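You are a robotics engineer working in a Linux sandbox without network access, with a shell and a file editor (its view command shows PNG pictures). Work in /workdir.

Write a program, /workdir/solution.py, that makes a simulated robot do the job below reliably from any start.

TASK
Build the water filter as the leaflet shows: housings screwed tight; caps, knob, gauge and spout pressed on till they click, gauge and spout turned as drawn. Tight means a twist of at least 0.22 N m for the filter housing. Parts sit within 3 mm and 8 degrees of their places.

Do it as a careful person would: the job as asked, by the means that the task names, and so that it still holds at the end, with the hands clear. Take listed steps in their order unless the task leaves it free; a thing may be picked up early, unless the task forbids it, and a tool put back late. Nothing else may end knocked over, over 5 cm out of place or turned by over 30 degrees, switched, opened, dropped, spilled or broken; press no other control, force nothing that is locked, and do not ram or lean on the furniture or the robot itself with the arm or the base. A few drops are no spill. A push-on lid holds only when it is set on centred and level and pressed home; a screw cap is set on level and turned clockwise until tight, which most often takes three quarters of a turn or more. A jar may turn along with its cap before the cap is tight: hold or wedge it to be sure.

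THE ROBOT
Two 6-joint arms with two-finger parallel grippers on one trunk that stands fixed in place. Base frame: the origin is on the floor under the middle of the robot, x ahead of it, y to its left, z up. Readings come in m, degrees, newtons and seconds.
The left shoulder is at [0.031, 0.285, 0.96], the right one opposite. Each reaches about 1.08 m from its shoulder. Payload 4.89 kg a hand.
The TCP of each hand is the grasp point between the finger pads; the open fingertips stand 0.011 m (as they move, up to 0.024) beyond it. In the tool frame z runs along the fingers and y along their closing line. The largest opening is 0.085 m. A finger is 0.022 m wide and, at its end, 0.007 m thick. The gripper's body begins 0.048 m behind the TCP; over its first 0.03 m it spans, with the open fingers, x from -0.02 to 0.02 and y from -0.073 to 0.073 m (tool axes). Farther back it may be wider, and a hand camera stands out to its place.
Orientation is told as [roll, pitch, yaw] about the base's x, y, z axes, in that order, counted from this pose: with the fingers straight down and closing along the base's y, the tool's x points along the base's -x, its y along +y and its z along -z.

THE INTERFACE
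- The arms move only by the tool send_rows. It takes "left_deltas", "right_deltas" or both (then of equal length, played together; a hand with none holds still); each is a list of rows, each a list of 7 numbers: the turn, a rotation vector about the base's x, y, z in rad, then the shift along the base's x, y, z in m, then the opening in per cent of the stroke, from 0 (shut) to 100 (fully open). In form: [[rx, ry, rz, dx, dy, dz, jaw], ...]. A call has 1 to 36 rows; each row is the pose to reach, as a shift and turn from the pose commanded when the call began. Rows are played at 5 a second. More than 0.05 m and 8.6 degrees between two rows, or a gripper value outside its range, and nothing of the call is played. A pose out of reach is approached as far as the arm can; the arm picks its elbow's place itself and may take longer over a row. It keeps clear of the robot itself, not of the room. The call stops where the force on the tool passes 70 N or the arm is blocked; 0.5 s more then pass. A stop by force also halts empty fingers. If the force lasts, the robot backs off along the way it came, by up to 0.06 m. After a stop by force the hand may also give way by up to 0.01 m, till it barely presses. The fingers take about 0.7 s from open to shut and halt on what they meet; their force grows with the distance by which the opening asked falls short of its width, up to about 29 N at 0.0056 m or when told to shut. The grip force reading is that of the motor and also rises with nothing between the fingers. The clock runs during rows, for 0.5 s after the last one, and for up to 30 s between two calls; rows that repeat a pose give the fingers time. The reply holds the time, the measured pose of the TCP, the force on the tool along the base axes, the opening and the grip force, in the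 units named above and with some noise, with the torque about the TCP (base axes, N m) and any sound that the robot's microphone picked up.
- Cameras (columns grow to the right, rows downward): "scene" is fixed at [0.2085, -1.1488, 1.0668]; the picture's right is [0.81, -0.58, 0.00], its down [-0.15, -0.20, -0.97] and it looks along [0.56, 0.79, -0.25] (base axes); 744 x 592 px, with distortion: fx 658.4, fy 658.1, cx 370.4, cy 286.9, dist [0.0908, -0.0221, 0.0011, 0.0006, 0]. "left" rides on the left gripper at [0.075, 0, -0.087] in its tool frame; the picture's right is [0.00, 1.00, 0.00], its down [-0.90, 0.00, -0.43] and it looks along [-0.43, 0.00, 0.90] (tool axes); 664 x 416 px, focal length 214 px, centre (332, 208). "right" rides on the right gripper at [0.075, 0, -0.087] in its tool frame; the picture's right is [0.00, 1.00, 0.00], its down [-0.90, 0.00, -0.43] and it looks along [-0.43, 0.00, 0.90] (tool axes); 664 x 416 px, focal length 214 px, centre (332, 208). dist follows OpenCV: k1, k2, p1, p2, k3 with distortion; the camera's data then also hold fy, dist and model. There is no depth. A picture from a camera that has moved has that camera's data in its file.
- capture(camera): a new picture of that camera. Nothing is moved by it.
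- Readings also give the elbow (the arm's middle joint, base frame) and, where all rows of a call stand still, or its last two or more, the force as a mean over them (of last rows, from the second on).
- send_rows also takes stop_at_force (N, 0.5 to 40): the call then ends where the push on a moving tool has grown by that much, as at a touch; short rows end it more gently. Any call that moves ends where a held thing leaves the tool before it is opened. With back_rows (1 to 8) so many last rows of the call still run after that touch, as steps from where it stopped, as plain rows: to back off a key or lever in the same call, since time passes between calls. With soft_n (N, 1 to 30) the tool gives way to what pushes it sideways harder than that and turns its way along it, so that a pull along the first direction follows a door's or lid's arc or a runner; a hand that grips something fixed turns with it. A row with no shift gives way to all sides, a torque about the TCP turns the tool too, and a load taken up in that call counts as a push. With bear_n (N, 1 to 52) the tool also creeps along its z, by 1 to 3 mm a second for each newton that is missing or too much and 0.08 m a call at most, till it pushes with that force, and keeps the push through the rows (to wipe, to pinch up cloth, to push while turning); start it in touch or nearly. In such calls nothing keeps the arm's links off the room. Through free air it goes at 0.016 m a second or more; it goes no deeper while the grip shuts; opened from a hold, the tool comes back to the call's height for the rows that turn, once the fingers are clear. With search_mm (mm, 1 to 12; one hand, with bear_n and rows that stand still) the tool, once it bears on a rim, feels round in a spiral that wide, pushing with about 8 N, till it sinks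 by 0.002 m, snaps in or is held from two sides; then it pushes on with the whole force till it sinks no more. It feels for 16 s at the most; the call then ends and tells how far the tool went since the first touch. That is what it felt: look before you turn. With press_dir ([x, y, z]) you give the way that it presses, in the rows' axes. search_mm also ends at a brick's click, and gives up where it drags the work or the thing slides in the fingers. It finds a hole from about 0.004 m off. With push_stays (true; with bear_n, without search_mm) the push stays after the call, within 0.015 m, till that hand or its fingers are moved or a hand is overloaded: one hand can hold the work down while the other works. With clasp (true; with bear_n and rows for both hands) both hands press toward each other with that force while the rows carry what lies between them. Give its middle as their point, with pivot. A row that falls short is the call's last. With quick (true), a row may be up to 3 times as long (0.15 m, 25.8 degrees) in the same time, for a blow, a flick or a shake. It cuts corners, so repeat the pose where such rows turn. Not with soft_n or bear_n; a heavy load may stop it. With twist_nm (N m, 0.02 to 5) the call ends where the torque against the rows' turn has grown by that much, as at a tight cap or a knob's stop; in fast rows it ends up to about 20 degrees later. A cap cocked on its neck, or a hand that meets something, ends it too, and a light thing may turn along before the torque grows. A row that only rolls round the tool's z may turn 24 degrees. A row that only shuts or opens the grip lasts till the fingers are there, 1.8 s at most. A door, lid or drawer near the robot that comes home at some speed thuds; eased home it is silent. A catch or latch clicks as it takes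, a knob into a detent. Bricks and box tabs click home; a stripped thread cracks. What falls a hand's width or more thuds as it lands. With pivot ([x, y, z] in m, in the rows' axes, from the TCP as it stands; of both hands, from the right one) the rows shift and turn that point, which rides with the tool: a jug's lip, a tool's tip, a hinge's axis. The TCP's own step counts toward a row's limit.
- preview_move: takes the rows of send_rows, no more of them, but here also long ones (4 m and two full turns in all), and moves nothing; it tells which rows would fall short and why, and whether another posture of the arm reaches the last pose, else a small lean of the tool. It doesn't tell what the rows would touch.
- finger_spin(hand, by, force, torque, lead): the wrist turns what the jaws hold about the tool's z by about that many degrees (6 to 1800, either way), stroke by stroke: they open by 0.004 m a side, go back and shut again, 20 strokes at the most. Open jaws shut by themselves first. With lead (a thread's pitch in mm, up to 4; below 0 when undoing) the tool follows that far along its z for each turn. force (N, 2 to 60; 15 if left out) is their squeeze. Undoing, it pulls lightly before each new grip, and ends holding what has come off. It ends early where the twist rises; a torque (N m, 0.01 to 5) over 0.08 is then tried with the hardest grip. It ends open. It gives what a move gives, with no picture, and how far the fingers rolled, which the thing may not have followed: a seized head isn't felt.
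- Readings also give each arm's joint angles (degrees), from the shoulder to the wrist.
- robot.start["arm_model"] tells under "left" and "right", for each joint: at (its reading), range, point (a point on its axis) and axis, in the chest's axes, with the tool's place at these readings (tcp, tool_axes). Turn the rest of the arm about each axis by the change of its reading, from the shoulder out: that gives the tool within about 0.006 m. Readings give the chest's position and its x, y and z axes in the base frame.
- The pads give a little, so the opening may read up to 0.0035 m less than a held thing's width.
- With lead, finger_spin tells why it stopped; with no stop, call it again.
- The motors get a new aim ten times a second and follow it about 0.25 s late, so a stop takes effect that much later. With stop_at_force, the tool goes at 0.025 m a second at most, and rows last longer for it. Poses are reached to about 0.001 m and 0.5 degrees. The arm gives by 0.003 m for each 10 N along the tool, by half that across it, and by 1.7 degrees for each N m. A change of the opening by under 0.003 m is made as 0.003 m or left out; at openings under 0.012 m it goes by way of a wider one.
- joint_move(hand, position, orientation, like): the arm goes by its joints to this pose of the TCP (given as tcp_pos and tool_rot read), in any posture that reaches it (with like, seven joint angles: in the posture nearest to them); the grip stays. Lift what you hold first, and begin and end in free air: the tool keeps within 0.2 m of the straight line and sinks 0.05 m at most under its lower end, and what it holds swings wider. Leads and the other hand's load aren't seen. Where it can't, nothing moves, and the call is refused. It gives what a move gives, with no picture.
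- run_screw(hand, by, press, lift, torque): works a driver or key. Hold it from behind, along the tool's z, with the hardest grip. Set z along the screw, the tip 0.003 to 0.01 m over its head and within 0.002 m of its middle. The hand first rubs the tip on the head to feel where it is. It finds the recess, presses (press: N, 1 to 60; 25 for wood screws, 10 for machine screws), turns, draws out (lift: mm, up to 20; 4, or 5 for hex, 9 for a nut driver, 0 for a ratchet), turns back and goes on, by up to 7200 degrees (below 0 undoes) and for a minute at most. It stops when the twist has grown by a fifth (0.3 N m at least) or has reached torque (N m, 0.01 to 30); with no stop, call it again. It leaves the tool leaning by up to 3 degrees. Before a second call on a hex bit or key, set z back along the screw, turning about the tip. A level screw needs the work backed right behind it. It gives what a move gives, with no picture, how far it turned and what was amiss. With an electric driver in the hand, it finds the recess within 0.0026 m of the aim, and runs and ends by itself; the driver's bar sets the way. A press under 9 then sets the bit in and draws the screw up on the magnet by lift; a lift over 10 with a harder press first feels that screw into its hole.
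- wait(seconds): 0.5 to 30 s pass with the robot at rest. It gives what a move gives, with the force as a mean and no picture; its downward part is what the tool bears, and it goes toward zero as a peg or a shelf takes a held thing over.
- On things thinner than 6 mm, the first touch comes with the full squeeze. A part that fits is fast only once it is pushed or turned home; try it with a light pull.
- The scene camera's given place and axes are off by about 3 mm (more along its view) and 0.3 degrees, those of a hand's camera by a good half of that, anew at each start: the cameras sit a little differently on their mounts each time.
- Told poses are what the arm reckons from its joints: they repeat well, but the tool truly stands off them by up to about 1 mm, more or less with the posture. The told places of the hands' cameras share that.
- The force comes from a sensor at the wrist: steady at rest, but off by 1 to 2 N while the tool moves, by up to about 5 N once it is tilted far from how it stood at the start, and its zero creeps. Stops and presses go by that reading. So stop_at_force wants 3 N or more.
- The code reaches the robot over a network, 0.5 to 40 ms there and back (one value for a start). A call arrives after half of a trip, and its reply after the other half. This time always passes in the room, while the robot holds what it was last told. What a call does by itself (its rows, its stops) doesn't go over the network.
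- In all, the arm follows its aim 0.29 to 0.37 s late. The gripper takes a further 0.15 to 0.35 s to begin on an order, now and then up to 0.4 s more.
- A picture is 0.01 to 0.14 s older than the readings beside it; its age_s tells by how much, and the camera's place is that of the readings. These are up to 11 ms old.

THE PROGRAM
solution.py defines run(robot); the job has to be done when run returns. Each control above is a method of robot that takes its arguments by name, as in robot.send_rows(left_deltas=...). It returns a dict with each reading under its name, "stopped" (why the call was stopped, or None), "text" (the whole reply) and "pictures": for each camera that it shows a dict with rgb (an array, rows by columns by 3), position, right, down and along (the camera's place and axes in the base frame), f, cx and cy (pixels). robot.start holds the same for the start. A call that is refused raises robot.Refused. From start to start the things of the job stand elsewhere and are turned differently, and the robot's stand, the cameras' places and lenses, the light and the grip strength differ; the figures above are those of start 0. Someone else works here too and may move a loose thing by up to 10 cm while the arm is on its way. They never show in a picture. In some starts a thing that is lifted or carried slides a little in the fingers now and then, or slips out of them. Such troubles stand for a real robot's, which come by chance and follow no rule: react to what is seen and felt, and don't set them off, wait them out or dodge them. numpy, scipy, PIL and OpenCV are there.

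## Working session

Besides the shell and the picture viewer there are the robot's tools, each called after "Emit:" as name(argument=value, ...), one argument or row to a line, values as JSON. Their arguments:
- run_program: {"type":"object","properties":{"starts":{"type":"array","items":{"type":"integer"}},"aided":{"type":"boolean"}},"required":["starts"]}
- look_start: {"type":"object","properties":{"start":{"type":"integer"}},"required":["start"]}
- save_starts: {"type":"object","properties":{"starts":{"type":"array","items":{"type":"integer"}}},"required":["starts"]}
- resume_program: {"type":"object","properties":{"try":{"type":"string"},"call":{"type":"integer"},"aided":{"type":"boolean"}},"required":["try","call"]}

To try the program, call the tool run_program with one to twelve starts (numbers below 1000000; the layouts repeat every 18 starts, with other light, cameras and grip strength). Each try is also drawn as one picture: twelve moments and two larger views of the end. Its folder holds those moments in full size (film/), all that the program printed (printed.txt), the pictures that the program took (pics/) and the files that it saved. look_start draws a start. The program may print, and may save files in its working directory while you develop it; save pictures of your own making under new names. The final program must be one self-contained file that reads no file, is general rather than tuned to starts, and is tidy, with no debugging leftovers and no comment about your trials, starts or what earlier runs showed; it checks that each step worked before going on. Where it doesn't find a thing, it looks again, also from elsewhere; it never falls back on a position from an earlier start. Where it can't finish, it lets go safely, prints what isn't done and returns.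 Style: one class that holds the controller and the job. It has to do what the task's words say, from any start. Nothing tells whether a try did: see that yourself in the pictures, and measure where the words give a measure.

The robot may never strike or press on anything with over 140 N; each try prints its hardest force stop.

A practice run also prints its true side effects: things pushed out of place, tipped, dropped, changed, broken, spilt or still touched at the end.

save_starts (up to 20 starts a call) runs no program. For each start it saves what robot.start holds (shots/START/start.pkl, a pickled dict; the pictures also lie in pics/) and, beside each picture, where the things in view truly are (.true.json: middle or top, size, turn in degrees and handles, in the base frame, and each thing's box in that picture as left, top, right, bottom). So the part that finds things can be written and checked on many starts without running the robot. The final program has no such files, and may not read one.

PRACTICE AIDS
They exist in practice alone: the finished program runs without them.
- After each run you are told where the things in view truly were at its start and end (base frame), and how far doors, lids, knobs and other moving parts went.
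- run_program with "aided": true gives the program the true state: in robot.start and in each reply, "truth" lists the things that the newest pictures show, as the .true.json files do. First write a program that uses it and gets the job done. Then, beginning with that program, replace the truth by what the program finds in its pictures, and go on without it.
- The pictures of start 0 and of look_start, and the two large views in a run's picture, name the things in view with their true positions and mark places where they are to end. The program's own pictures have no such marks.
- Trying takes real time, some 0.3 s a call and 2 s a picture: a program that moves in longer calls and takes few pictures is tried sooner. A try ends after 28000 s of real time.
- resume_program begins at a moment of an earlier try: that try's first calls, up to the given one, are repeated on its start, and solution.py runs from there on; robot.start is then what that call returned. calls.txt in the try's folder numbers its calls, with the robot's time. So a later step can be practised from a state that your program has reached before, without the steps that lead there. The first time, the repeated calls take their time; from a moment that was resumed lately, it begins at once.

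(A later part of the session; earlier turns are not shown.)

```bash
cd /workdir && cat src/a_head.py src/b_vision.py
```

```text
"""Builds the water filter: seals, cartridges, centring rings, housings, caps, gauge, knob, tray, grid, spout.

Parts are found by laying their edges and colours onto the pictures of the hand cameras. The tables of
shapes are written in millimetres, with the origin under the middle of a part. All else is in metres and
degrees, and a pose is a 4 x 4 matrix.
"""
import time  #D
from itertools import product
from types import SimpleNamespace as Record

import cv2
import numpy as np
from numpy.linalg import inv, norm
from scipy.spatial.transform import Rotation

UP = np.array([0.0, 0.0, 1.0])
LEVELS = TABLE, BOARD, RAILS, DECK = 0.710, 0.719, 0.726, 0.738  # heights of what parts rest on
CELL = 0.003                                                     # of the map of the table
MAP = np.stack(np.meshgrid(np.arange(0.42, 1.05, CELL), np.arange(-0.85, 0.7, CELL), indexing='ij'), -1)
SIDES = {'left': 1, 'right': -1}
STROKE = 0.085
STIFFNESS = np.array([5000, 5000, 2400])                         # N/m, of the arm with the fingers down
HOVER = 0.012                                                    # a part is lined up this far over its socket
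THREAD_TRAVEL, THREAD_PITCH = 0.009, 0.003
TIGHT = 0.36                                                     # N m, well over the twist that is asked
CLICKS = 'click', 'snap'
TEST = {}  #D
SURVEY = {'left': [(0.65, 0.17), (0.78, 0.20), (0.78, 0.36), (0.65, 0.42)],
          'right': [(0.65, -0.66), (0.78, -0.58), (0.65, -0.42), (0.78, -0.32), (0.71, -0.12)]}


# Poses

def pose(place=(0, 0, 0), roll=0, pitch=0, yaw=0):
    matrix = np.eye(4)
    matrix[:3, :3] = Rotation.from_euler('xyz', [roll, pitch, yaw], degrees=True).as_matrix()
    matrix[:3, 3] = place
    return matrix


def tool_pose(place, roll=0, pitch=0, yaw=0):
    return pose(place, roll, pitch, yaw) * [-1, 1, -1, 1]


def apply(matrix, points):
    return np.asarray(points) @ matrix[:3, :3].T + matrix[:3, 3]


def raised(matrix, height):
    return pose(height * UP) @ matrix


def nudged(matrix, change, frame):
    """The pose after a shift (mm) and a turn along and about the axes of the frame."""
    return frame @ pose(np.divide(change[:3], 1000), *change[3:6]) @ inv(frame) @ matrix


def apart(first, second):
    """The distance and the angle between two poses."""
    turn = Rotation.from_matrix(first[:3, :3] @ second[:3, :3].T)
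    return norm(first[:3, 3] - second[:3, 3]), np.degrees(turn.magnitude())


def tilt(matrix):
    return np.degrees(np.arccos(np.clip(matrix[2, 2], -1, 1)))


def heading(matrix):
    """The yaw of poses whose y axis is about level."""
    return np.degrees(np.arctan2(-matrix[..., 0, 1], matrix[..., 1, 1]))


def leaned(matrix, lean, centre):
    """The pose after the least turn about the centre that brings it to this tilt."""
    axis = np.cross(UP, matrix[:3, 2] + [1e-9, 0, 0])
    turn = np.eye(4)
    turn[:3, :3] = Rotation.from_rotvec(axis / norm(axis) * (lean - tilt(matrix)), degrees=True).as_matrix()
    return pose(centre) @ turn @ pose(-centre) @ matrix


def wrap(angle, period=360):
    return (angle + period / 2) % period - period / 2


def lattice(reach, step, heights=(0,)):
    """Shifts on a square lattice that is given in millimetres."""
    steps = np.arange(-reach, reach + 0.1, step)
    return np.array(list(product(steps, steps, heights))) / 1000


SPINS = np.array([pose(yaw=yaw) for yaw in range(0, 360, 10)])


# The arms and hands

def fingertip(opening):
    """How far the fingertips stand beyond the TCP."""
    return 0.0113 + 0.0572 * (np.sqrt(1 - (opening / 0.1144 - 0.103) ** 2) - 0.767)


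def hand_boxes(opening):
    """The hand as boxes in the tool frame: pads, fingers, links, palm, flange, camera, plug and wrist."""
    half, tip = opening / 2, fingertip(opening)
    finger = np.array([[[-0.011, half, tip - 0.038], [0.011, half + 0.0075, tip]],
                       [[-0.011, half, tip - 0.05], [0.011, half + 0.0125, tip - 0.015]],
                       [[-0.02, half - 0.003, -0.065], [0.02, half + 0.031, tip - 0.044]]])
    body = [[[-0.02, -0.068, -0.105], [0.02, 0.068, -0.055]], [[-0.04, -0.04, -0.145], [0.04, 0.04, -0.09]],
            [[0.055, -0.018, -0.115], [0.1, 0.018, -0.075]], [[-0.068, -0.015, -0.12], [-0.03, 0.015, -0.08]],
            [[-0.045, -0.045, -0.29], [0.045, 0.045, -0.145]]]
    return np.vstack([np.stack([finger, finger * [1, -1, 1]], 1).reshape(6, 2, 3), body])


def corners(boxes):
    return np.stack([boxes[:, ends, [0, 1, 2]] for ends in product((0, 1), repeat=3)], 1)


def distance_to_boxes(points, boxes, frames):
    """For each frame, the least distance between the points and the boxes that ride on it."""
    local = ((points - frames[:, None, :3, 3]) @ frames[:, :3, :3]).astype(np.float32)
    squares = [(np.maximum(abs(local - box.mean(0)) - abs(box[1] - box[0]) / 2, 0) ** 2).sum(2).min(1, initial=1)
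               for box in boxes.astype(np.float32)]
    return np.sqrt(np.min(squares, axis=0))


def arm_posture(hand, tools):
    """For tool poses: the arm's bearing, and where the forearm ends, ahead of and above the shoulder."""
    fingers = tools[..., :3, 2]
    x, y, z = (tools[..., :3, 3] - 0.2423 * fingers - [0.06, 0.42 * SIDES[hand], 0.96]).T
    bearing = np.arctan2(y, x) + SIDES[hand] * np.arcsin(np.minimum(0.1333 / np.hypot(x, y), 1))
    cos, sin = np.cos(bearing), np.sin(bearing)
    slope = np.arctan2(fingers[..., 0] * cos + fingers[..., 1] * sin, -fingers[..., 2])
    return np.degrees(bearing), x * cos + y * sin - 0.0997 * np.cos(slope), z - 0.0997 * np.sin(slope)


def reachable(hand, tools, span=0.803, twist=150):
    bearing, ahead, above = arm_posture(hand, tools)
    return (np.hypot(ahead, above) < span) & (above > -0.11) & (abs(wrap(heading(tools) - bearing)) < twist)


def between(hand, start, end, shares):
    """Tool poses on the straight way; the wrist turns the way round that its joint allows."""
    ends = []
    for tool in (start, end):
        roll, pitch, yaw = Rotation.from_matrix(tool[:3, :3] * [-1, 1, -1]).as_euler('xyz', degrees=True)
        bearing = arm_posture(hand, tool)[0]
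        ends.append(np.r_[tool[:3, 3], roll, pitch, bearing + wrap(yaw - bearing)])
    values = ends[0] + np.outer(shares, ends[1] - ends[0])
    return np.array([tool_pose(value[:3], *value[3:]) for value in values]), norm((ends[1] - ends[0])[3:])


# The parts

def edge_rows(points, along, face, wall, radius=0.0):
    """Edge samples: place, direction, the normals of the two faces that meet there, and a radius.

    With a radius, the sample lies on the outline of a round body about that place and direction.
    """
    columns = [np.broadcast_to(column, points.shape) for column in (points / 1000, along, face, wall)]
    return np.hstack(columns + [np.full((len(points), 1), radius / 1000)])


def ring_of(radius, z, count=8):
    angles = np.linspace(0, 2 * np.pi, count, endpoint=False)
    return np.c_[radius * np.cos(angles), radius * np.sin(angles), np.full(count, z)]


def circle(radius, z, face=1, wall=False):
    out = ring_of(1, 0, int(np.clip(1.8 * radius, 12, 36)))
    return edge_rows(radius * out + z * UP, np.cross(UP, out), face * UP, out if wall else face * UP)


def square(half, z, face=1, wall=False):
    out = np.repeat(ring_of(1, 0, 4), 8, axis=0)
    along = np.cross(UP, out)
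    points = half * (out + np.tile(np.linspace(-0.82, 0.82, 8), 4)[:, None] * along) + z * UP
    return edge_rows(points, along, face * UP, out if wall else face * UP)


def bars(offsets, half, z, count):
    points = np.array([(x, y, z) for x in offsets for y in np.linspace(-half, half, count)])
    return edge_rows(points, [0, 1, 0], UP, UP)


def tube(path, radius, face=0):
    along = np.gradient(path, axis=0)
    along /= norm(along, axis=1, keepdims=True)
    return np.vstack([edge_rows(path, along, face * UP, face * UP, side * radius) for side in (1, -1)])


def flanks(radius, low, high):
    count = int(np.clip((high - low) / 4, 2, 12))
    return tube(np.linspace(low, high, 2 * count + 1)[1::2, None] * UP, radius)


def cylinder(radius, low, high):
    return np.vstack([circle(radius, high, 1, True), circle(radius, low, -1, True), flanks(radius, low, high)])


def bend(y, z, radius, start, count):
    angles = np.radians(np.linspace(start, start - 90, count))
    return np.c_[0 * angles, y + radius * np.cos(angles), z + radius * np.sin(angles)]


def behind_arch(shape):
    """The shape with normals that leave it unseen from where the spout's arch hides it."""
    return np.hstack([shape[:, :6], np.tile([1, -0.3, 0, -1, -0.3, 0], (len(shape), 1)), shape[:, 12:]])


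def placed(shape, matrix):
    turned = [shape[:, first:first + 3] @ matrix[:3, :3].T for first in (3, 6, 9)]
    return np.hstack([apply(matrix, shape[:, :3]), *turned, shape[:, 12:]])


def hull_of(shape):
    """Points on the surface of a shape."""
    shape = shape[shape[:, 12] >= 0]
    cos, sin, _ = ring_of(1, 0, 10).T[..., None, None]
    around = cos * np.cross(shape[:, 3:6], [1, 0, 0]) + sin * [1, 0, 0]
    return np.unique((shape[:, :3] + shape[:, 12:] * around).reshape(-1, 3).round(4), axis=0)


def make_kind(shape, spots, finish, core=None, rests=(0, 90, 180), spins=(0, 0, 0, 0), sides=range(0, 360, 10),
              period=0, least=0.5, sway=0, **sizes):
    """A kind of part.

    spots: where its colour shows. finish: how it is fitted. core: what is round of a part that is not.
    rests, spins: the tilts at which it can lie (only one if both faces are alike) and its turn about its own axis.
    sides: from where it can be gripped. period: the turn after which it looks the same (0 if it is round).
    least: the match that counts as seen. sway: how far it may lean where it stands.
    Of the sizes, pinch and offset tell where it is gripped, depth and least_depth how far the fingertips go past
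    there, floor how low on the part they may go and graze how near to the ground, entry how far the part sinks
    into its socket, and spare and slack how much wider than the part the fingers open to grip it and to let it go.
    """
    usual = {'offset': 0, 'least_depth': -3.1, 'floor': -np.inf, 'graze': 1.2, 'spare': 12, 'slack': 7}
    sizes = {name: size / 1000 for name, size in {**usual, **sizes}.items()}
    shape = np.vstack(shape)
    hull = np.vstack([hull_of(shape), 0 * UP, sizes['height'] * UP])
    return Record(shape=shape, hull=hull, box=np.array([[hull.min(0), hull.max(0)]]), spots=spots / 1000, finish=finish,
                  core=core, rests=list(zip(rests, spins)), most_tilt=180 if len(rests) > 1 else 75,
                  sides=np.array(sides) // 10, period=period, least=least, sway=sway, **sizes,
                  to_grip=sizes['width'] + sizes['spare'], to_free=sizes['width'] + sizes['slack'])


ARCH = np.vstack([bend(33.6, 101.9, 33.6, 180, 12), np.linspace([0, 37, 135.5], [0, 49, 135.5], 4),
                  bend(52.4, 117.9, 17.6, 90, 7), np.linspace([0, 70, 114], [0, 70, 103], 3)])
CREST = tube(np.vstack([bend(33.6, 101.9, 33.6, 135, 12)[:6], np.linspace([0, 36, 135.5], [0, 50, 135.5], 6),
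                        bend(52.4, 117.9, 17.6, 90, 10)[:8]]), 5.45)
RISER = np.vstack([circle(12, 0, -1, True), behind_arch(np.vstack([circle(12, 29.5), flanks(12, 0, 29.5),
                                                                   flanks(5.4, 35, 100)]))])
STEM = np.vstack([circle(8.6, 0.5, -1), circle(5, 0.5, -1), tube(np.linspace(3, 9, 3)[:, None] * UP, 8.6, -1)])
SEAL = make_kind([circle(27.6, 3.8, 1, True), circle(27.6, 1, -1, True), circle(22.4, 3.8)], ring_of(25, 4),
                 'drop', rests=(0,), height=5, pinch=2.5, depth=7, least_depth=2.9, graze=-1, offset=24.6,
                 width=6.7, spare=8.5, entry=8)
CARTRIDGE = make_kind([cylinder(16.5, 0.5, 77.2), circle(5, 88.5, 1, True), flanks(5, 78, 88)], ring_of(12, 76),
                      'set', rests=(0, 90), height=90, pinch=62, depth=12, width=33, entry=23)
RING = make_kind([cylinder(18, 1.5, 9.2), circle(5.2, 9.2)], ring_of(12, 8), 'set', rests=(0,),
                 height=10, pinch=6, depth=4, width=36, entry=12)
HOUSING = make_kind([cylinder(27.1, 1.2, 15.3), circle(22.5, 15.3), flanks(26.5, 15, 99), circle(26.5, 99, 1, True)],
                    ring_of(24.7, 14), 'screw', least=0.4,
                    height=104, pinch=86, depth=10, width=54, slack=12, entry=76)
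CAP = make_kind([cylinder(11, 0.5, 14.4), circle(9.4, 17.1, 1, True), circle(5.2, 0, -1)], ring_of(7.5, 13), 'press',
                height=17.1, pinch=8.5, depth=5, width=21.5, entry=10)
GAUGE = make_kind([cylinder(17, 11.4, 22.3), circle(15.3, 24), STEM], ring_of(6, 24), 'press', rests=(0, 90, 54, 180),
                  period=360, height=24, pinch=19, depth=5, width=34, slack=6, entry=10)
KNOB = make_kind([cylinder(14.9, 12.8, 22), circle(12.1, 25.7), STEM], ring_of(8, 22), 'press',
                 rests=(0, 90, 64, 180), height=26, pinch=17, depth=8, width=30, entry=10)
TRAY = make_kind([square(27.3, 21, 1, True), square(24, 21), square(26.8, 0.5, -1, True)], ring_of(15, 15), 'set',
                 sides=(0, 90, 180, 270), period=90, height=22, pinch=17, depth=5, floor=8, width=54, entry=7)
SLOTS = np.vstack([bars(np.outer([-1, 1], [8.2, 11.7, 14.7, 18, 20.2]).ravel(), 15, 15.6, 3),
                   placed(bars([-19.9, 19.9], 13.2, 15.6, 5), pose(yaw=90))])
GRID = make_kind([square(23.3, 15.6, 1, True), square(22.8, 0, -1, True), SLOTS, circle(5.6, 34.7),
                  flanks(5.7, 20, 34)], ring_of(15, 15), 'set',
                 rests=(0, 90, 90, 132), spins=(0, 0, 90, 0), period=180, least=0.42,
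                 height=35, pinch=28, depth=9, floor=17.5, width=11.8, entry=19)
SPOUT = make_kind([RISER, tube(ARCH, 5.45)], np.vstack([[40 * UP, 60 * UP, 80 * UP], ARCH[::5]]), 'press',
                  core=np.vstack([cylinder(12, 0, 29.5), flanks(5.4, 35, 100)]), rests=(3, 90, 90, 63),
                  spins=(-90, 0, 180, -90), sides=(90, 270), period=360, least=0.42, sway=3,
                  height=135, pinch=92, depth=12, width=10.9, entry=17)
FLAT_SPOUT = Record(**{**vars(SPOUT), 'sides': np.array([0, 18]), 'pinch': 0.06, 'depth': 0.006})
UPTURNED_TRAY = Record(**{**vars(TRAY), 'pinch': 0.007, 'floor': -np.inf})
NECK = make_kind([cylinder(22.1, 28, 42.6), circle(18.5, 42.6), circle(5, 51)], ring_of(20.3, 42), None,
                 height=52, width=44)
POST, SPOUT_POST, FRAME = cylinder(4.9, 28, 37.6), cylinder(4.9, 28, 44.6), square(27.4, 34.2)
RAIL_PAIR = bars([-21, -15, 15, 21], 29, 0, 13)
NECKS = [(-0.140, 0.028), (-0.058, 0.028), (0.024, 0.028)]
DECK_HALF = np.array([0.182, 0.072])

# The leaflet: name, kind, colour, socket, place on the base (to the right and to the back), height and yaw.
STEPS = [
    *[(f'seal {n + 1}', SEAL, 'red', None, neck, DECK, 0) for n, neck in enumerate(NECKS)],
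    ('sediment cartridge', CARTRIDGE, 'white', NECK.shape, NECKS[0], DECK, 0),
    ('carbon cartridge', CARTRIDGE, 'black', NECK.shape, NECKS[1], DECK, 0),
    ('mineral cartridge', CARTRIDGE, 'blue', NECK.shape, NECKS[2], DECK, 0),
< truncated lines 294-397 >
...             'teal': (red < -0.3) & (blue < 0.22), 'blue': (red < -0.3) & (blue > 0.25),
               'white': plain & (light - 2 * blue > -0.8), 'black': plain & (light - 2 * blue < -0.65),
               'grey': plain, 'wood': red - blue > 0.42,
               'busy': cv2.blur(norm(view.grain, axis=2) * view.free, (15, 15)) > 0.16}
    view.classes = {name: mask.astype(np.uint8) for name, mask in classes.items()}
    return view


def outline(view, shape, shifts=None):
    """Where a shape's edges lie in the picture, which way they run there, and which of them face the camera.

    With shifts, all three are given for each shift.
    """
    shape = placed(shape, np.c_[view.axes, -view.axes @ view.place]).T[:, None]
    points = shape[:3].copy()
    if shifts is not None:
        shape = shape.astype(np.float32)
        points = shape[:3] + (view.axes @ shifts.T).astype(np.float32)[..., None]
    along, round_ = shape[3:6], shape[12, 0] != 0
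    seen = np.minimum((points * shape[6:9]).sum(0), (points * shape[9:12]).sum(0)) <= 0
    if round_.any():
        axis, radius = along[..., round_], shape[12][:, round_]
        side = np.cross(points[..., round_], axis, axis=0)
        distance = np.sqrt((side * side).sum(0)) + 1e-9
        sine = np.clip(radius / distance, -1, 1)
        points[..., round_] += radius / distance * (side * np.sqrt(1 - sine ** 2) + np.cross(side, axis, axis=0) * sine)
        seen[:, round_] &= abs(sine) < 0.8
    flat = points[:2] / np.maximum(points[2], 1e-3)
    run = along[:2] - flat * along[2]
    run /= np.sqrt((run * run).sum(0)) + 1e-12
    found = np.dstack([view.f * flat[0] + view.centre[0], view.f * flat[1] + view.centre[1]]), np.dstack(run), seen
    return found if shifts is not None else [each[0] for each in found]


def in_sight(view, shape):
    """Which of a shape's edges face the camera and are not covered."""
    pixels, _, seen = outline(view, shape)
    return seen & (sample(view.free, pixels[None])[0] > 0)


def average(views, points, shifts, doubt, measure):
    """For each shift of the points, the mean of what the nearby views measure on their free pixels.

    The doubt is the share of one view's worth of nothing that is added, so that little evidence counts little.
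    """
    shifts = np.zeros((1, 3)) if shifts is None else shifts
    total, count = np.zeros(len(shifts)), np.full(len(shifts), doubt * len(points))
    for view in views:
        near = norm(points.mean(0) + shifts - view.place, axis=1) < 0.44
        if near.any():
            pixels, values, seen = measure(view, shifts[near])
            seen = seen * sample(view.free, pixels)
            total[near] += (values * seen).sum(1)
            count[near] += seen.sum(1)
    return total / count


def agreement(view, pixels, run):
    """Near 1 where an edge of the picture runs the given way, near -1 where one runs across it."""
    grain, x, y = sample(view.grain, pixels), run[..., 0], run[..., 1]
    return grain[..., 0] * (y * y - x * x) - 2 * grain[..., 1] * x * y


def match(views, shape, shifts=None):
    """How well the pictures' edges run along those of the shape, from about 0 to 1, for each shift."""
    def measure(view, near):
        pixels, run, seen = outline(view, shape, near)
        return pixels, agreement(view, pixels, run), seen
    return average(views, shape[:, :3], shifts, 0.15, measure)


def share(views, colour, spots, shifts=None):
    """The share of the spots that show this colour, for each shift."""
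    def measure(view, near):
        pixels = project(view, spots + near[:, None])
        return pixels, sample(view.classes[colour], pixels), 1.0
    return average(views, spots, shifts, 0.15, measure)


def nearest_edges(view, shape, reach):
    """For each sample of a shape: the strongest edge within reach (pixels), its normal and its weight."""
    pixels, run, seen = outline(view, shape)
    normal = np.c_[-run[:, 1], run[:, 0]]
    steps = np.arange(-reach - 1, reach + 1.01, 0.5)
    lines = pixels[:, None] + steps[:, None] * normal[:, None]
    profile = sum(sample(view.shades, lines + side * run[:, None]) for side in (-1, 0, 1)) / 3
    slope = norm(profile[:, 2:] - profile[:, :-2], axis=2)
    before, here, after, steps = slope[:, :-2], slope[:, 1:-1], slope[:, 2:], steps[2:-2]
    peaks = np.where((here >= after) & (here > before), here, 0) * np.exp(-0.5 * (steps / reach) ** 2)
    best = np.arange(len(pixels)), peaks.argmax(1)
    curve = np.minimum(before[best] - 2 * here[best] + after[best], -1e-6)
    offsets = steps[best[1]] + 0.25 * np.clip((before[best] - after[best]) / curve, -2, 2)
    edges = pixels + offsets[:, None] * normal
    free = sample(view.free, np.stack([pixels, edges])).min(0)
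    return edges, normal, np.clip(peaks.max(1) / 0.04, 0, 1) * seen * free


def fit(model, spread, reaches):
    """The values that lay model(values), a list of views and shapes, onto the pictures' edges.

    The spread tells how far each value is expected from zero; one without spread stays there.
    """
    basis = np.diag(np.array(spread, float))[np.nonzero(spread)]
    units = np.zeros(len(basis))
    for reach in reaches:
        found = [nearest_edges(view, shape, reach) for view, shape in model(units @ basis)]
        edges, normals, weights = (np.concatenate(column) for column in zip(*found))

        def misses(at):
            return ((np.vstack([outline(*pair)[0] for pair in model(at @ basis)]) - edges) * normals).sum(1)

        miss = misses(units)
        slopes = np.array([(misses(units + 0.01 * axis) - miss) / 0.01 for axis in np.eye(len(units))]).T
        step = np.zeros(len(units))
        for _ in range(8):
            weighted = slopes.T * weights / (1 + ((miss + slopes @ step) / (reach / 5)) ** 2)
            step = -np.linalg.solve(weighted @ slopes + np.eye(len(units)), weighted @ miss + units)
        units = units + step
    return units @ basis


def align(views, shape, start, frame, spread, reaches=(2.5, 2, 1.5, 1.5)):
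    """The match and the pose of a shape, fitted from a start by shifts and turns in the given frame."""
    def model(change):
        moved = placed(shape, nudged(start, change, frame))
        return [(view, moved) for view in views]
    found = nudged(start, fit(model, spread, reaches), frame)
    return match(views, placed(shape, found))[0], found


def shows_yaw(kind, matrix):
    return bool(kind.period) or 8 < tilt(matrix) < 172


def align_resting(views, kind, start):
    """The match and the pose of a part that keeps its height and, but for its sway, its tilt."""
    spread = [3, 3, 0, kind.sway, kind.sway, 5 * shows_yaw(kind, start)]
    return align(views, kind.shape, start, pose(middle(kind, start)), spread)


def align_freely(views, kind, start, sway):
    """The match and the pose of a part that may be raised and, by about the sway, tilted otherwise."""
    return align(views, kind.shape, start, pose(middle(kind, start)), [3, 3, 3, sway, sway, 8], (5, 4, 3, 2, 1.5))


def best_of(fits):
    return max(fits, key=lambda entry: entry[0])


def scan(views, shape, starts, shifts, cost=0.0):
    """The start and shift, as one pose, at which the shape matches best; the cost is taken off per metre."""
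    scores = [match(views, placed(shape, start), shifts) - cost * norm(shifts, axis=1) for start in starts]
    start, shift = np.unravel_index(np.argmax(scores), np.shape(scores))
    return pose(shifts[shift]) @ starts[start]


def crispness(views, shape):
    """Like the match, but only edges that lie within a fraction of a pixel count."""
    def measure(view, _):
        pixels, run, seen = outline(view, shape)
        edges = nearest_edges(view, shape, 3)[0]
        return pixels[None], agreement(view, pixels, run) * np.exp(-((edges - pixels) ** 2).sum(1)), seen
    return average(views, shape[:, :3], None, 0.15, measure)[0]


def identify(views, kind, guess, level):
    """The pose of a part near a guess that lies any way, on or a little over this level."""
    centre = middle(kind, guess)
    coarse, shifts = [blurred(view) for view in views], lattice(15, 3, range(0, 29, 4))
    step, thinned = 15 if kind.height < 0.05 else 9, kind.shape[::len(kind.shape) // 40]
    fits = []
    for lean, spin in {*kind.rests, *product(range(0, kind.most_tilt + 1, step), [spin for _, spin in kind.rests])}:
        usual, expected = (lean, spin) in kind.rests, abs(lean - tilt(guess)) < 10
        count = 360 * (1 if kind.period and kind is not GAUGE else np.sin(np.radians(lean))) // step + 1
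        starts = [pose([*centre[:2], level]) @ lying(kind, lean, spin, yaw) for yaw in np.arange(count) * 360 / count]
        scores = np.array([match(coarse, placed(thinned, start), shifts) for start in starts])
        for index in np.argsort(-scores.max(1))[:6 if usual else 2]:
            start = pose(shifts[scores[index].argmax()]) @ starts[index]
            found = align_freely(views, kind, start, 1 if usual else 6)[1]
            fits.append((crispness(views, placed(kind.shape, found)) + 0.03 * usual + 0.03 * expected, found))
    FITS[:] = fits  #D
    return laid_flat(views, kind, best_of(fits)[1])


def laid_flat(views, kind, found):
    """The pose, set at the nearest right angle on the nearest level if it matches about as well so."""
    flat = leaned(found, 90 * round(tilt(found) / 90), middle(kind, found))
    level = min(LEVELS, key=lambda level: abs(level - lowest(kind, flat)))
    score, flat = align_resting(views, kind, resting(kind, flat, level))
    return flat if score > match(views, placed(kind.shape, found))[0] - 0.08 else found


FITS, WAYS = [], []  #D
def settle(views, kind, guess):
    """The match and the pose of a loose part near a guess, at the same tilt and height."""
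    yaws = range(-9, 10, 3) if shows_yaw(kind, guess) else [0]
    starts = [nudged(guess, [0, 0, 0, 0, 0, yaw], pose(middle(kind, guess))) for yaw in yaws]
    return align_resting(views, kind, scan(views, kind.shape, starts, lattice(9, 1)))


def search(views, kind, colour, cells, most, lean, spin):
    """The best matches and poses of a part on any of the cells, at this tilt or, if it can't rest so, about so."""
    rest, aslant = lying(kind, lean, spin), (lean, spin) not in kind.rests
    anchor = kind.spots[0] if kind.core is None else kind.spots[0] * UP
    cells = cells + apply(rest, anchor)[2] * UP
    for gate in dict.fromkeys(['busy', colour]):
        cells = cells[share(views, gate, np.zeros((1, 3)), cells) > 0.45]
    if kind.core is not None and lean < 8:
        cells = cells[np.argsort(-match(views, placed(kind.core[::2], pose(-anchor)), cells))[:800]]
    period = 360 if lean % 180 else 0 if kind is GAUGE else kind.period
    scanned, found = [blurred(view) for view in views] if aslant else views, []
    for yaw in np.arange(0, period or 1, 6 if kind is SPOUT else 10):
        turned = pose(yaw=yaw) @ rest
        turned[:3, 3] -= apply(turned, anchor)
        shape = placed(kind.shape, turned)
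        places = cells[share(views, colour, apply(turned, kind.spots), cells) > 0.5]
        for thinning, keep in ((7, 500), (3, 80)):
            places = places[np.argsort(-match(scanned, shape[::thinning], places))[:keep]]
        found += [(score, place, turned) for score, place in zip(match(scanned, shape, places), places)]
    best = []
    for _, place, turned in sorted(found, key=lambda entry: -entry[0]):
        start = turned.copy()
        start[:3, 3] += place
        if len(best) < most and all(norm((start - other)[:2, 3]) > 0.02 for other in best):
            best.append(start)
    fits = [align_freely(views, kind, start, 8) if aslant else align_resting(views, kind, start) for start in best]
    beside = ring_of(0.007, 0, 24)  # a match on a long straight edge is just as good a little farther along
    return [(score, found) for score, found in fits
            if score > match(views, placed(kind.shape, found), beside).max() + 0.08]


def tints_at(views, points):
    """The mean redness, blueness and lightness at the points, over the views that show them."""
    pixels = [project(view, points)[None] for view in views]
    weights = [sample(view.free, at)[0, :, None] / norm(points[0] - view.place) ** 2 + 1e-6
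               for view, at in zip(views, pixels)]
    return sum(sample(view.tints, at)[0] * weight for view, at, weight in zip(views, pixels, weights)) / sum(weights)


def bore_seen(views, matrix):
    """From -1 to 1: whether the underside of a part in this pose is darker in its middle than at its rim."""
    votes, weights = 0.0, 0.3
    for view in views:
        toward = view.place - matrix[:3, 3]
        facing = max(-matrix[:3, 2] @ toward / norm(toward), 0)
        inner, outer = (np.median(tints_at([view], apply(matrix, ring_of(radius, 0, 16)))[:, 2])
                        for radius in (0.003, 0.007))
        votes += facing * np.clip((outer - inner - 0.25) / 0.15, -1, 1)
        weights += facing
    return votes / weights


def right_way_up(views, kind, found):
    """The match and the pose of a small part, turned end for end if its outline and its bore tell so.

    The tray upside down has no edge that it lacks upright, so it needs a clearly better match to count.
    """
    fits = [settle(views, kind, start) for start in (found, found @ pose(kind.height * UP, pitch=180))]
    WAYS[:] = [(round(s, 2), round(crispness(views, placed(kind.shape, p)), 2), round(bore_seen(views, p), 2), round(tilt(p))) for s, p in fits]  #D
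    hints = [0.05 * matrix[2, 2] if kind is TRAY else 0.2 * bore_seen(views, matrix) for _, matrix in fits]
    return fits[np.argmax([score + hint for (score, _), hint in zip(fits, hints)])]


def low_side(views, seat):
    """The yaw of a seal's low side, if its red lies aslant on the neck rather than flat round it.

    A single view is taken to tell so on less evidence, since it only leads to more views.
    """
    yaws, spots = range(0, 360, 10), ring_of(0.025, 0.0025, 36)
    flat = share(views, 'red', apply(seat, spots))[0]
    aslant = [share(views, 'red', apply(seat @ pose(0.007 * UP, pitch=15, yaw=yaw), spots))[0] for yaw in yaws]
    WAYS[:] = [float(round(flat, 2)), float(round(max(aslant), 2))]  #D
    return yaws[np.argmax(aslant)] if max(aslant) > flat + (0.16 if len(views) > 1 else 0.07) else None


def read_dial(views, gauge):
    """The gauge's pose, turned so that the red, yellow and green band of its dial lies as in its shape."""
    red, blue, _ = tints_at(views, apply(gauge, ring_of(10.5, 24, 360) / 1000)).T
    angles = (np.arange(360) + 30) % 360 - 30
    bands = [angles < 22, (22 <= angles) & (angles < 67), (67 <= angles) & (angles < 210)]
    pairs = [(red, 1.0 * bands[0] + 0.2 * bands[1] - 0.7 * bands[2]), (blue, -1.0 * bands[1] - 0.4 * bands[2])]
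    scores = [sum((seen - seen.mean()) @ np.roll(drawn, turn) for seen, drawn in pairs) for turn in range(360)]
    return gauge @ pose(yaw=np.argmax(scores))
```

```bash
cd /workdir && sed -n 290,332p src/a_head.py; sed -n 1,70p src/b_vision.py
```

```text
    *[(f'seal {n + 1}', SEAL, 'red', None, neck, DECK, 0) for n, neck in enumerate(NECKS)],
    ('sediment cartridge', CARTRIDGE, 'white', NECK.shape, NECKS[0], DECK, 0),
    ('carbon cartridge', CARTRIDGE, 'black', NECK.shape, NECKS[1], DECK, 0),
    ('mineral cartridge', CARTRIDGE, 'blue', NECK.shape, NECKS[2], DECK, 0),
    *[(f'centring ring {n + 1}', RING, 'yellow', None, neck, 0.816, 0) for n, neck in enumerate(NECKS)],
    *[(f'housing {n + 1}', HOUSING, 'grey', None, neck, 0.743, 0) for n, neck in enumerate(NECKS)],
    ('white cap', CAP, 'white', POST, (-0.140, -0.042), DECK, 0),
    ('black cap', CAP, 'black', POST, (-0.058, -0.042), DECK, 0),
    ('blue cap', CAP, 'blue', POST, (0.024, -0.042), DECK, 0),
    ('gauge', GAUGE, 'white', POST, (-0.099, -0.042), DECK, 0),
    ('knob', KNOB, 'teal', POST, (0.074, -0.042), DECK, 0),
    ('drip tray', TRAY, 'grey', FRAME, (0.135, -0.029), DECK, 0),
    ('drip grid', GRID, 'grey', None, (0.135, -0.029), 0.7415, 0),
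    ('spout', SPOUT, 'busy', SPOUT_POST, (0.135, 0.046), DECK, 180),
]


def lowest(kind, matrix):
    return apply(matrix, kind.hull)[:, 2].min()


def resting(kind, matrix, level=0.0):
    """The pose, raised or lowered till the part rests on a surface at this level."""
    return raised(matrix, level - lowest(kind, matrix))


def lying(kind, lean, spin=0, yaw=0):
    """The pose of a part that rests with its middle over the origin."""
    return resting(kind, pose(pitch=lean, yaw=yaw) @ pose(-kind.height / 2 * UP, yaw=spin))


def middle(kind, matrix):
    return apply(matrix, kind.height / 2 * UP)


def grip_on(kind, lean, back=0.0, aside=0.0, roll=0):
    """The tool's pose in the frame of a part that it holds."""
    beyond = fingertip(kind.width) - kind.depth + back
    if kind is SEAL:  # both corners of the inner finger have to reach under the middle of the wall
        beyond -= 0.011 * abs(np.tan(np.radians(lean)))
    return tool_pose([0, kind.offset, kind.pinch], roll, lean) @ pose([aside, 0, -beyond])


# Vision

def project(view, points):
    local = (points - view.place) @ view.axes.T
    return view.centre + view.f * local[..., :2] / np.maximum(local[..., 2:], 1e-3)


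def sample(image, pixels):
    rows = pixels.reshape(-1, pixels.shape[-2], 2).astype(np.float32)
    found = [cv2.remap(image, rows[first:first + 30000], None, cv2.INTER_LINEAR)
             for first in range(0, len(rows), 30000)]
    return np.concatenate(found).reshape(pixels.shape[:-1] + image.shape[2:])


def hidden(view, bodies):
    """The view without the pixels that the bodies (each a set of points) cover."""
    free = view.free.copy()
    for points in bodies:
        border = cv2.convexHull(np.clip(project(view, points), -9999, 9999).round().astype(np.int32))
        cv2.fillConvexPoly(free, border, 0)
        cv2.polylines(free, [border], True, 0, 3)
    return Record(**{**vars(view), 'free': free})


def remounted(view, mount):
    """The view with its camera shifted (mm) and turned along and about its own axes."""
    return Record(**{**vars(view), 'place': view.place + mount[:3] @ view.axes / 1000,
                     'axes': pose(0, *mount[3:])[:3, :3] @ view.axes})


def blurred(view):
    """The view with wide edges, for a coarse search."""
    return Record(**{**vars(view), 'grain': cv2.GaussianBlur(view.grain, (0, 0), 2)})


def make_view(picture, tool, opening):
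    """A picture with its camera, edge directions and colour classes; the hand itself is masked out."""
    rgb = picture['rgb'].astype(np.float32)
    left, _, right = np.linalg.svd([picture['right'], picture['down'], picture['along']])
    view = Record(place=np.array(picture['position']), axes=left @ right, f=picture['f'],
                  centre=(picture['cx'] - 0.5, picture['cy'] - 0.5),
                  free=np.pad(np.ones(np.subtract(rgb.shape[:2], 6), np.uint8), 3))
    view = hidden(view, apply(tool, corners(hand_boxes(opening)[:7])))
    view.rgb = picture['rgb']  #D

    pixels = cv2.blur(rgb, (5, 5))[view.free > 0]
    darkest = pixels.min(1)
    low, high = np.percentile(darkest, [80, 96])
    rgb /= pixels[(darkest >= low) & (darkest <= high)].mean(0)

    even = cv2.GaussianBlur(np.sqrt(rgb), (0, 0), 0.6)
    grey = even.mean(2, keepdims=True)
    view.shades = np.dstack([grey, 2 * (even - grey)])
    smooth = cv2.GaussianBlur(view.shades, (0, 0), 0.7)
    gx, gy = (cv2.Sobel(smooth, -1, *order, scale=1 / 8) for order in ((1, 0), (0, 1)))
    xx, yy, xy = (gx * gx).sum(2), (gy * gy).sum(2), (gx * gy).sum(2)
    energy = xx + yy + max(6 * float(np.median((xx + yy)[view.free > 0])), 0.006 ** 2)
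    view.grain = np.dstack([(xx - yy) / energy, 2 * xy / energy])

    logs = np.log(cv2.blur(rgb, (3, 3)) + 0.004)
    red, blue, light = logs[..., 0] - logs[..., 1], logs[..., 2] - logs[..., 1], logs.mean(2)
    view.tints = np.dstack([red, blue, light])
    plain = (abs(red) < 0.17) & (abs(blue) < 0.3)
    classes = {'red': (red > 0.5) & (blue > -0.7), 'yellow': (red > 0) & (blue + 2 * red < -0.15),
               'teal': (red < -0.3) & (blue < 0.22), 'blue': (red < -0.3) & (blue > 0.25),
               'white': plain & (light - 2 * blue > -0.8), 'black': plain & (light - 2 * blue < -0.65),
               'grey': plain, 'wood': red - blue > 0.42,
               'busy': cv2.blur(norm(view.grain, axis=2) * view.free, (15, 15)) > 0.16}
    view.classes = {name: mask.astype(np.uint8) for name, mask in classes.items()}
    return view
```

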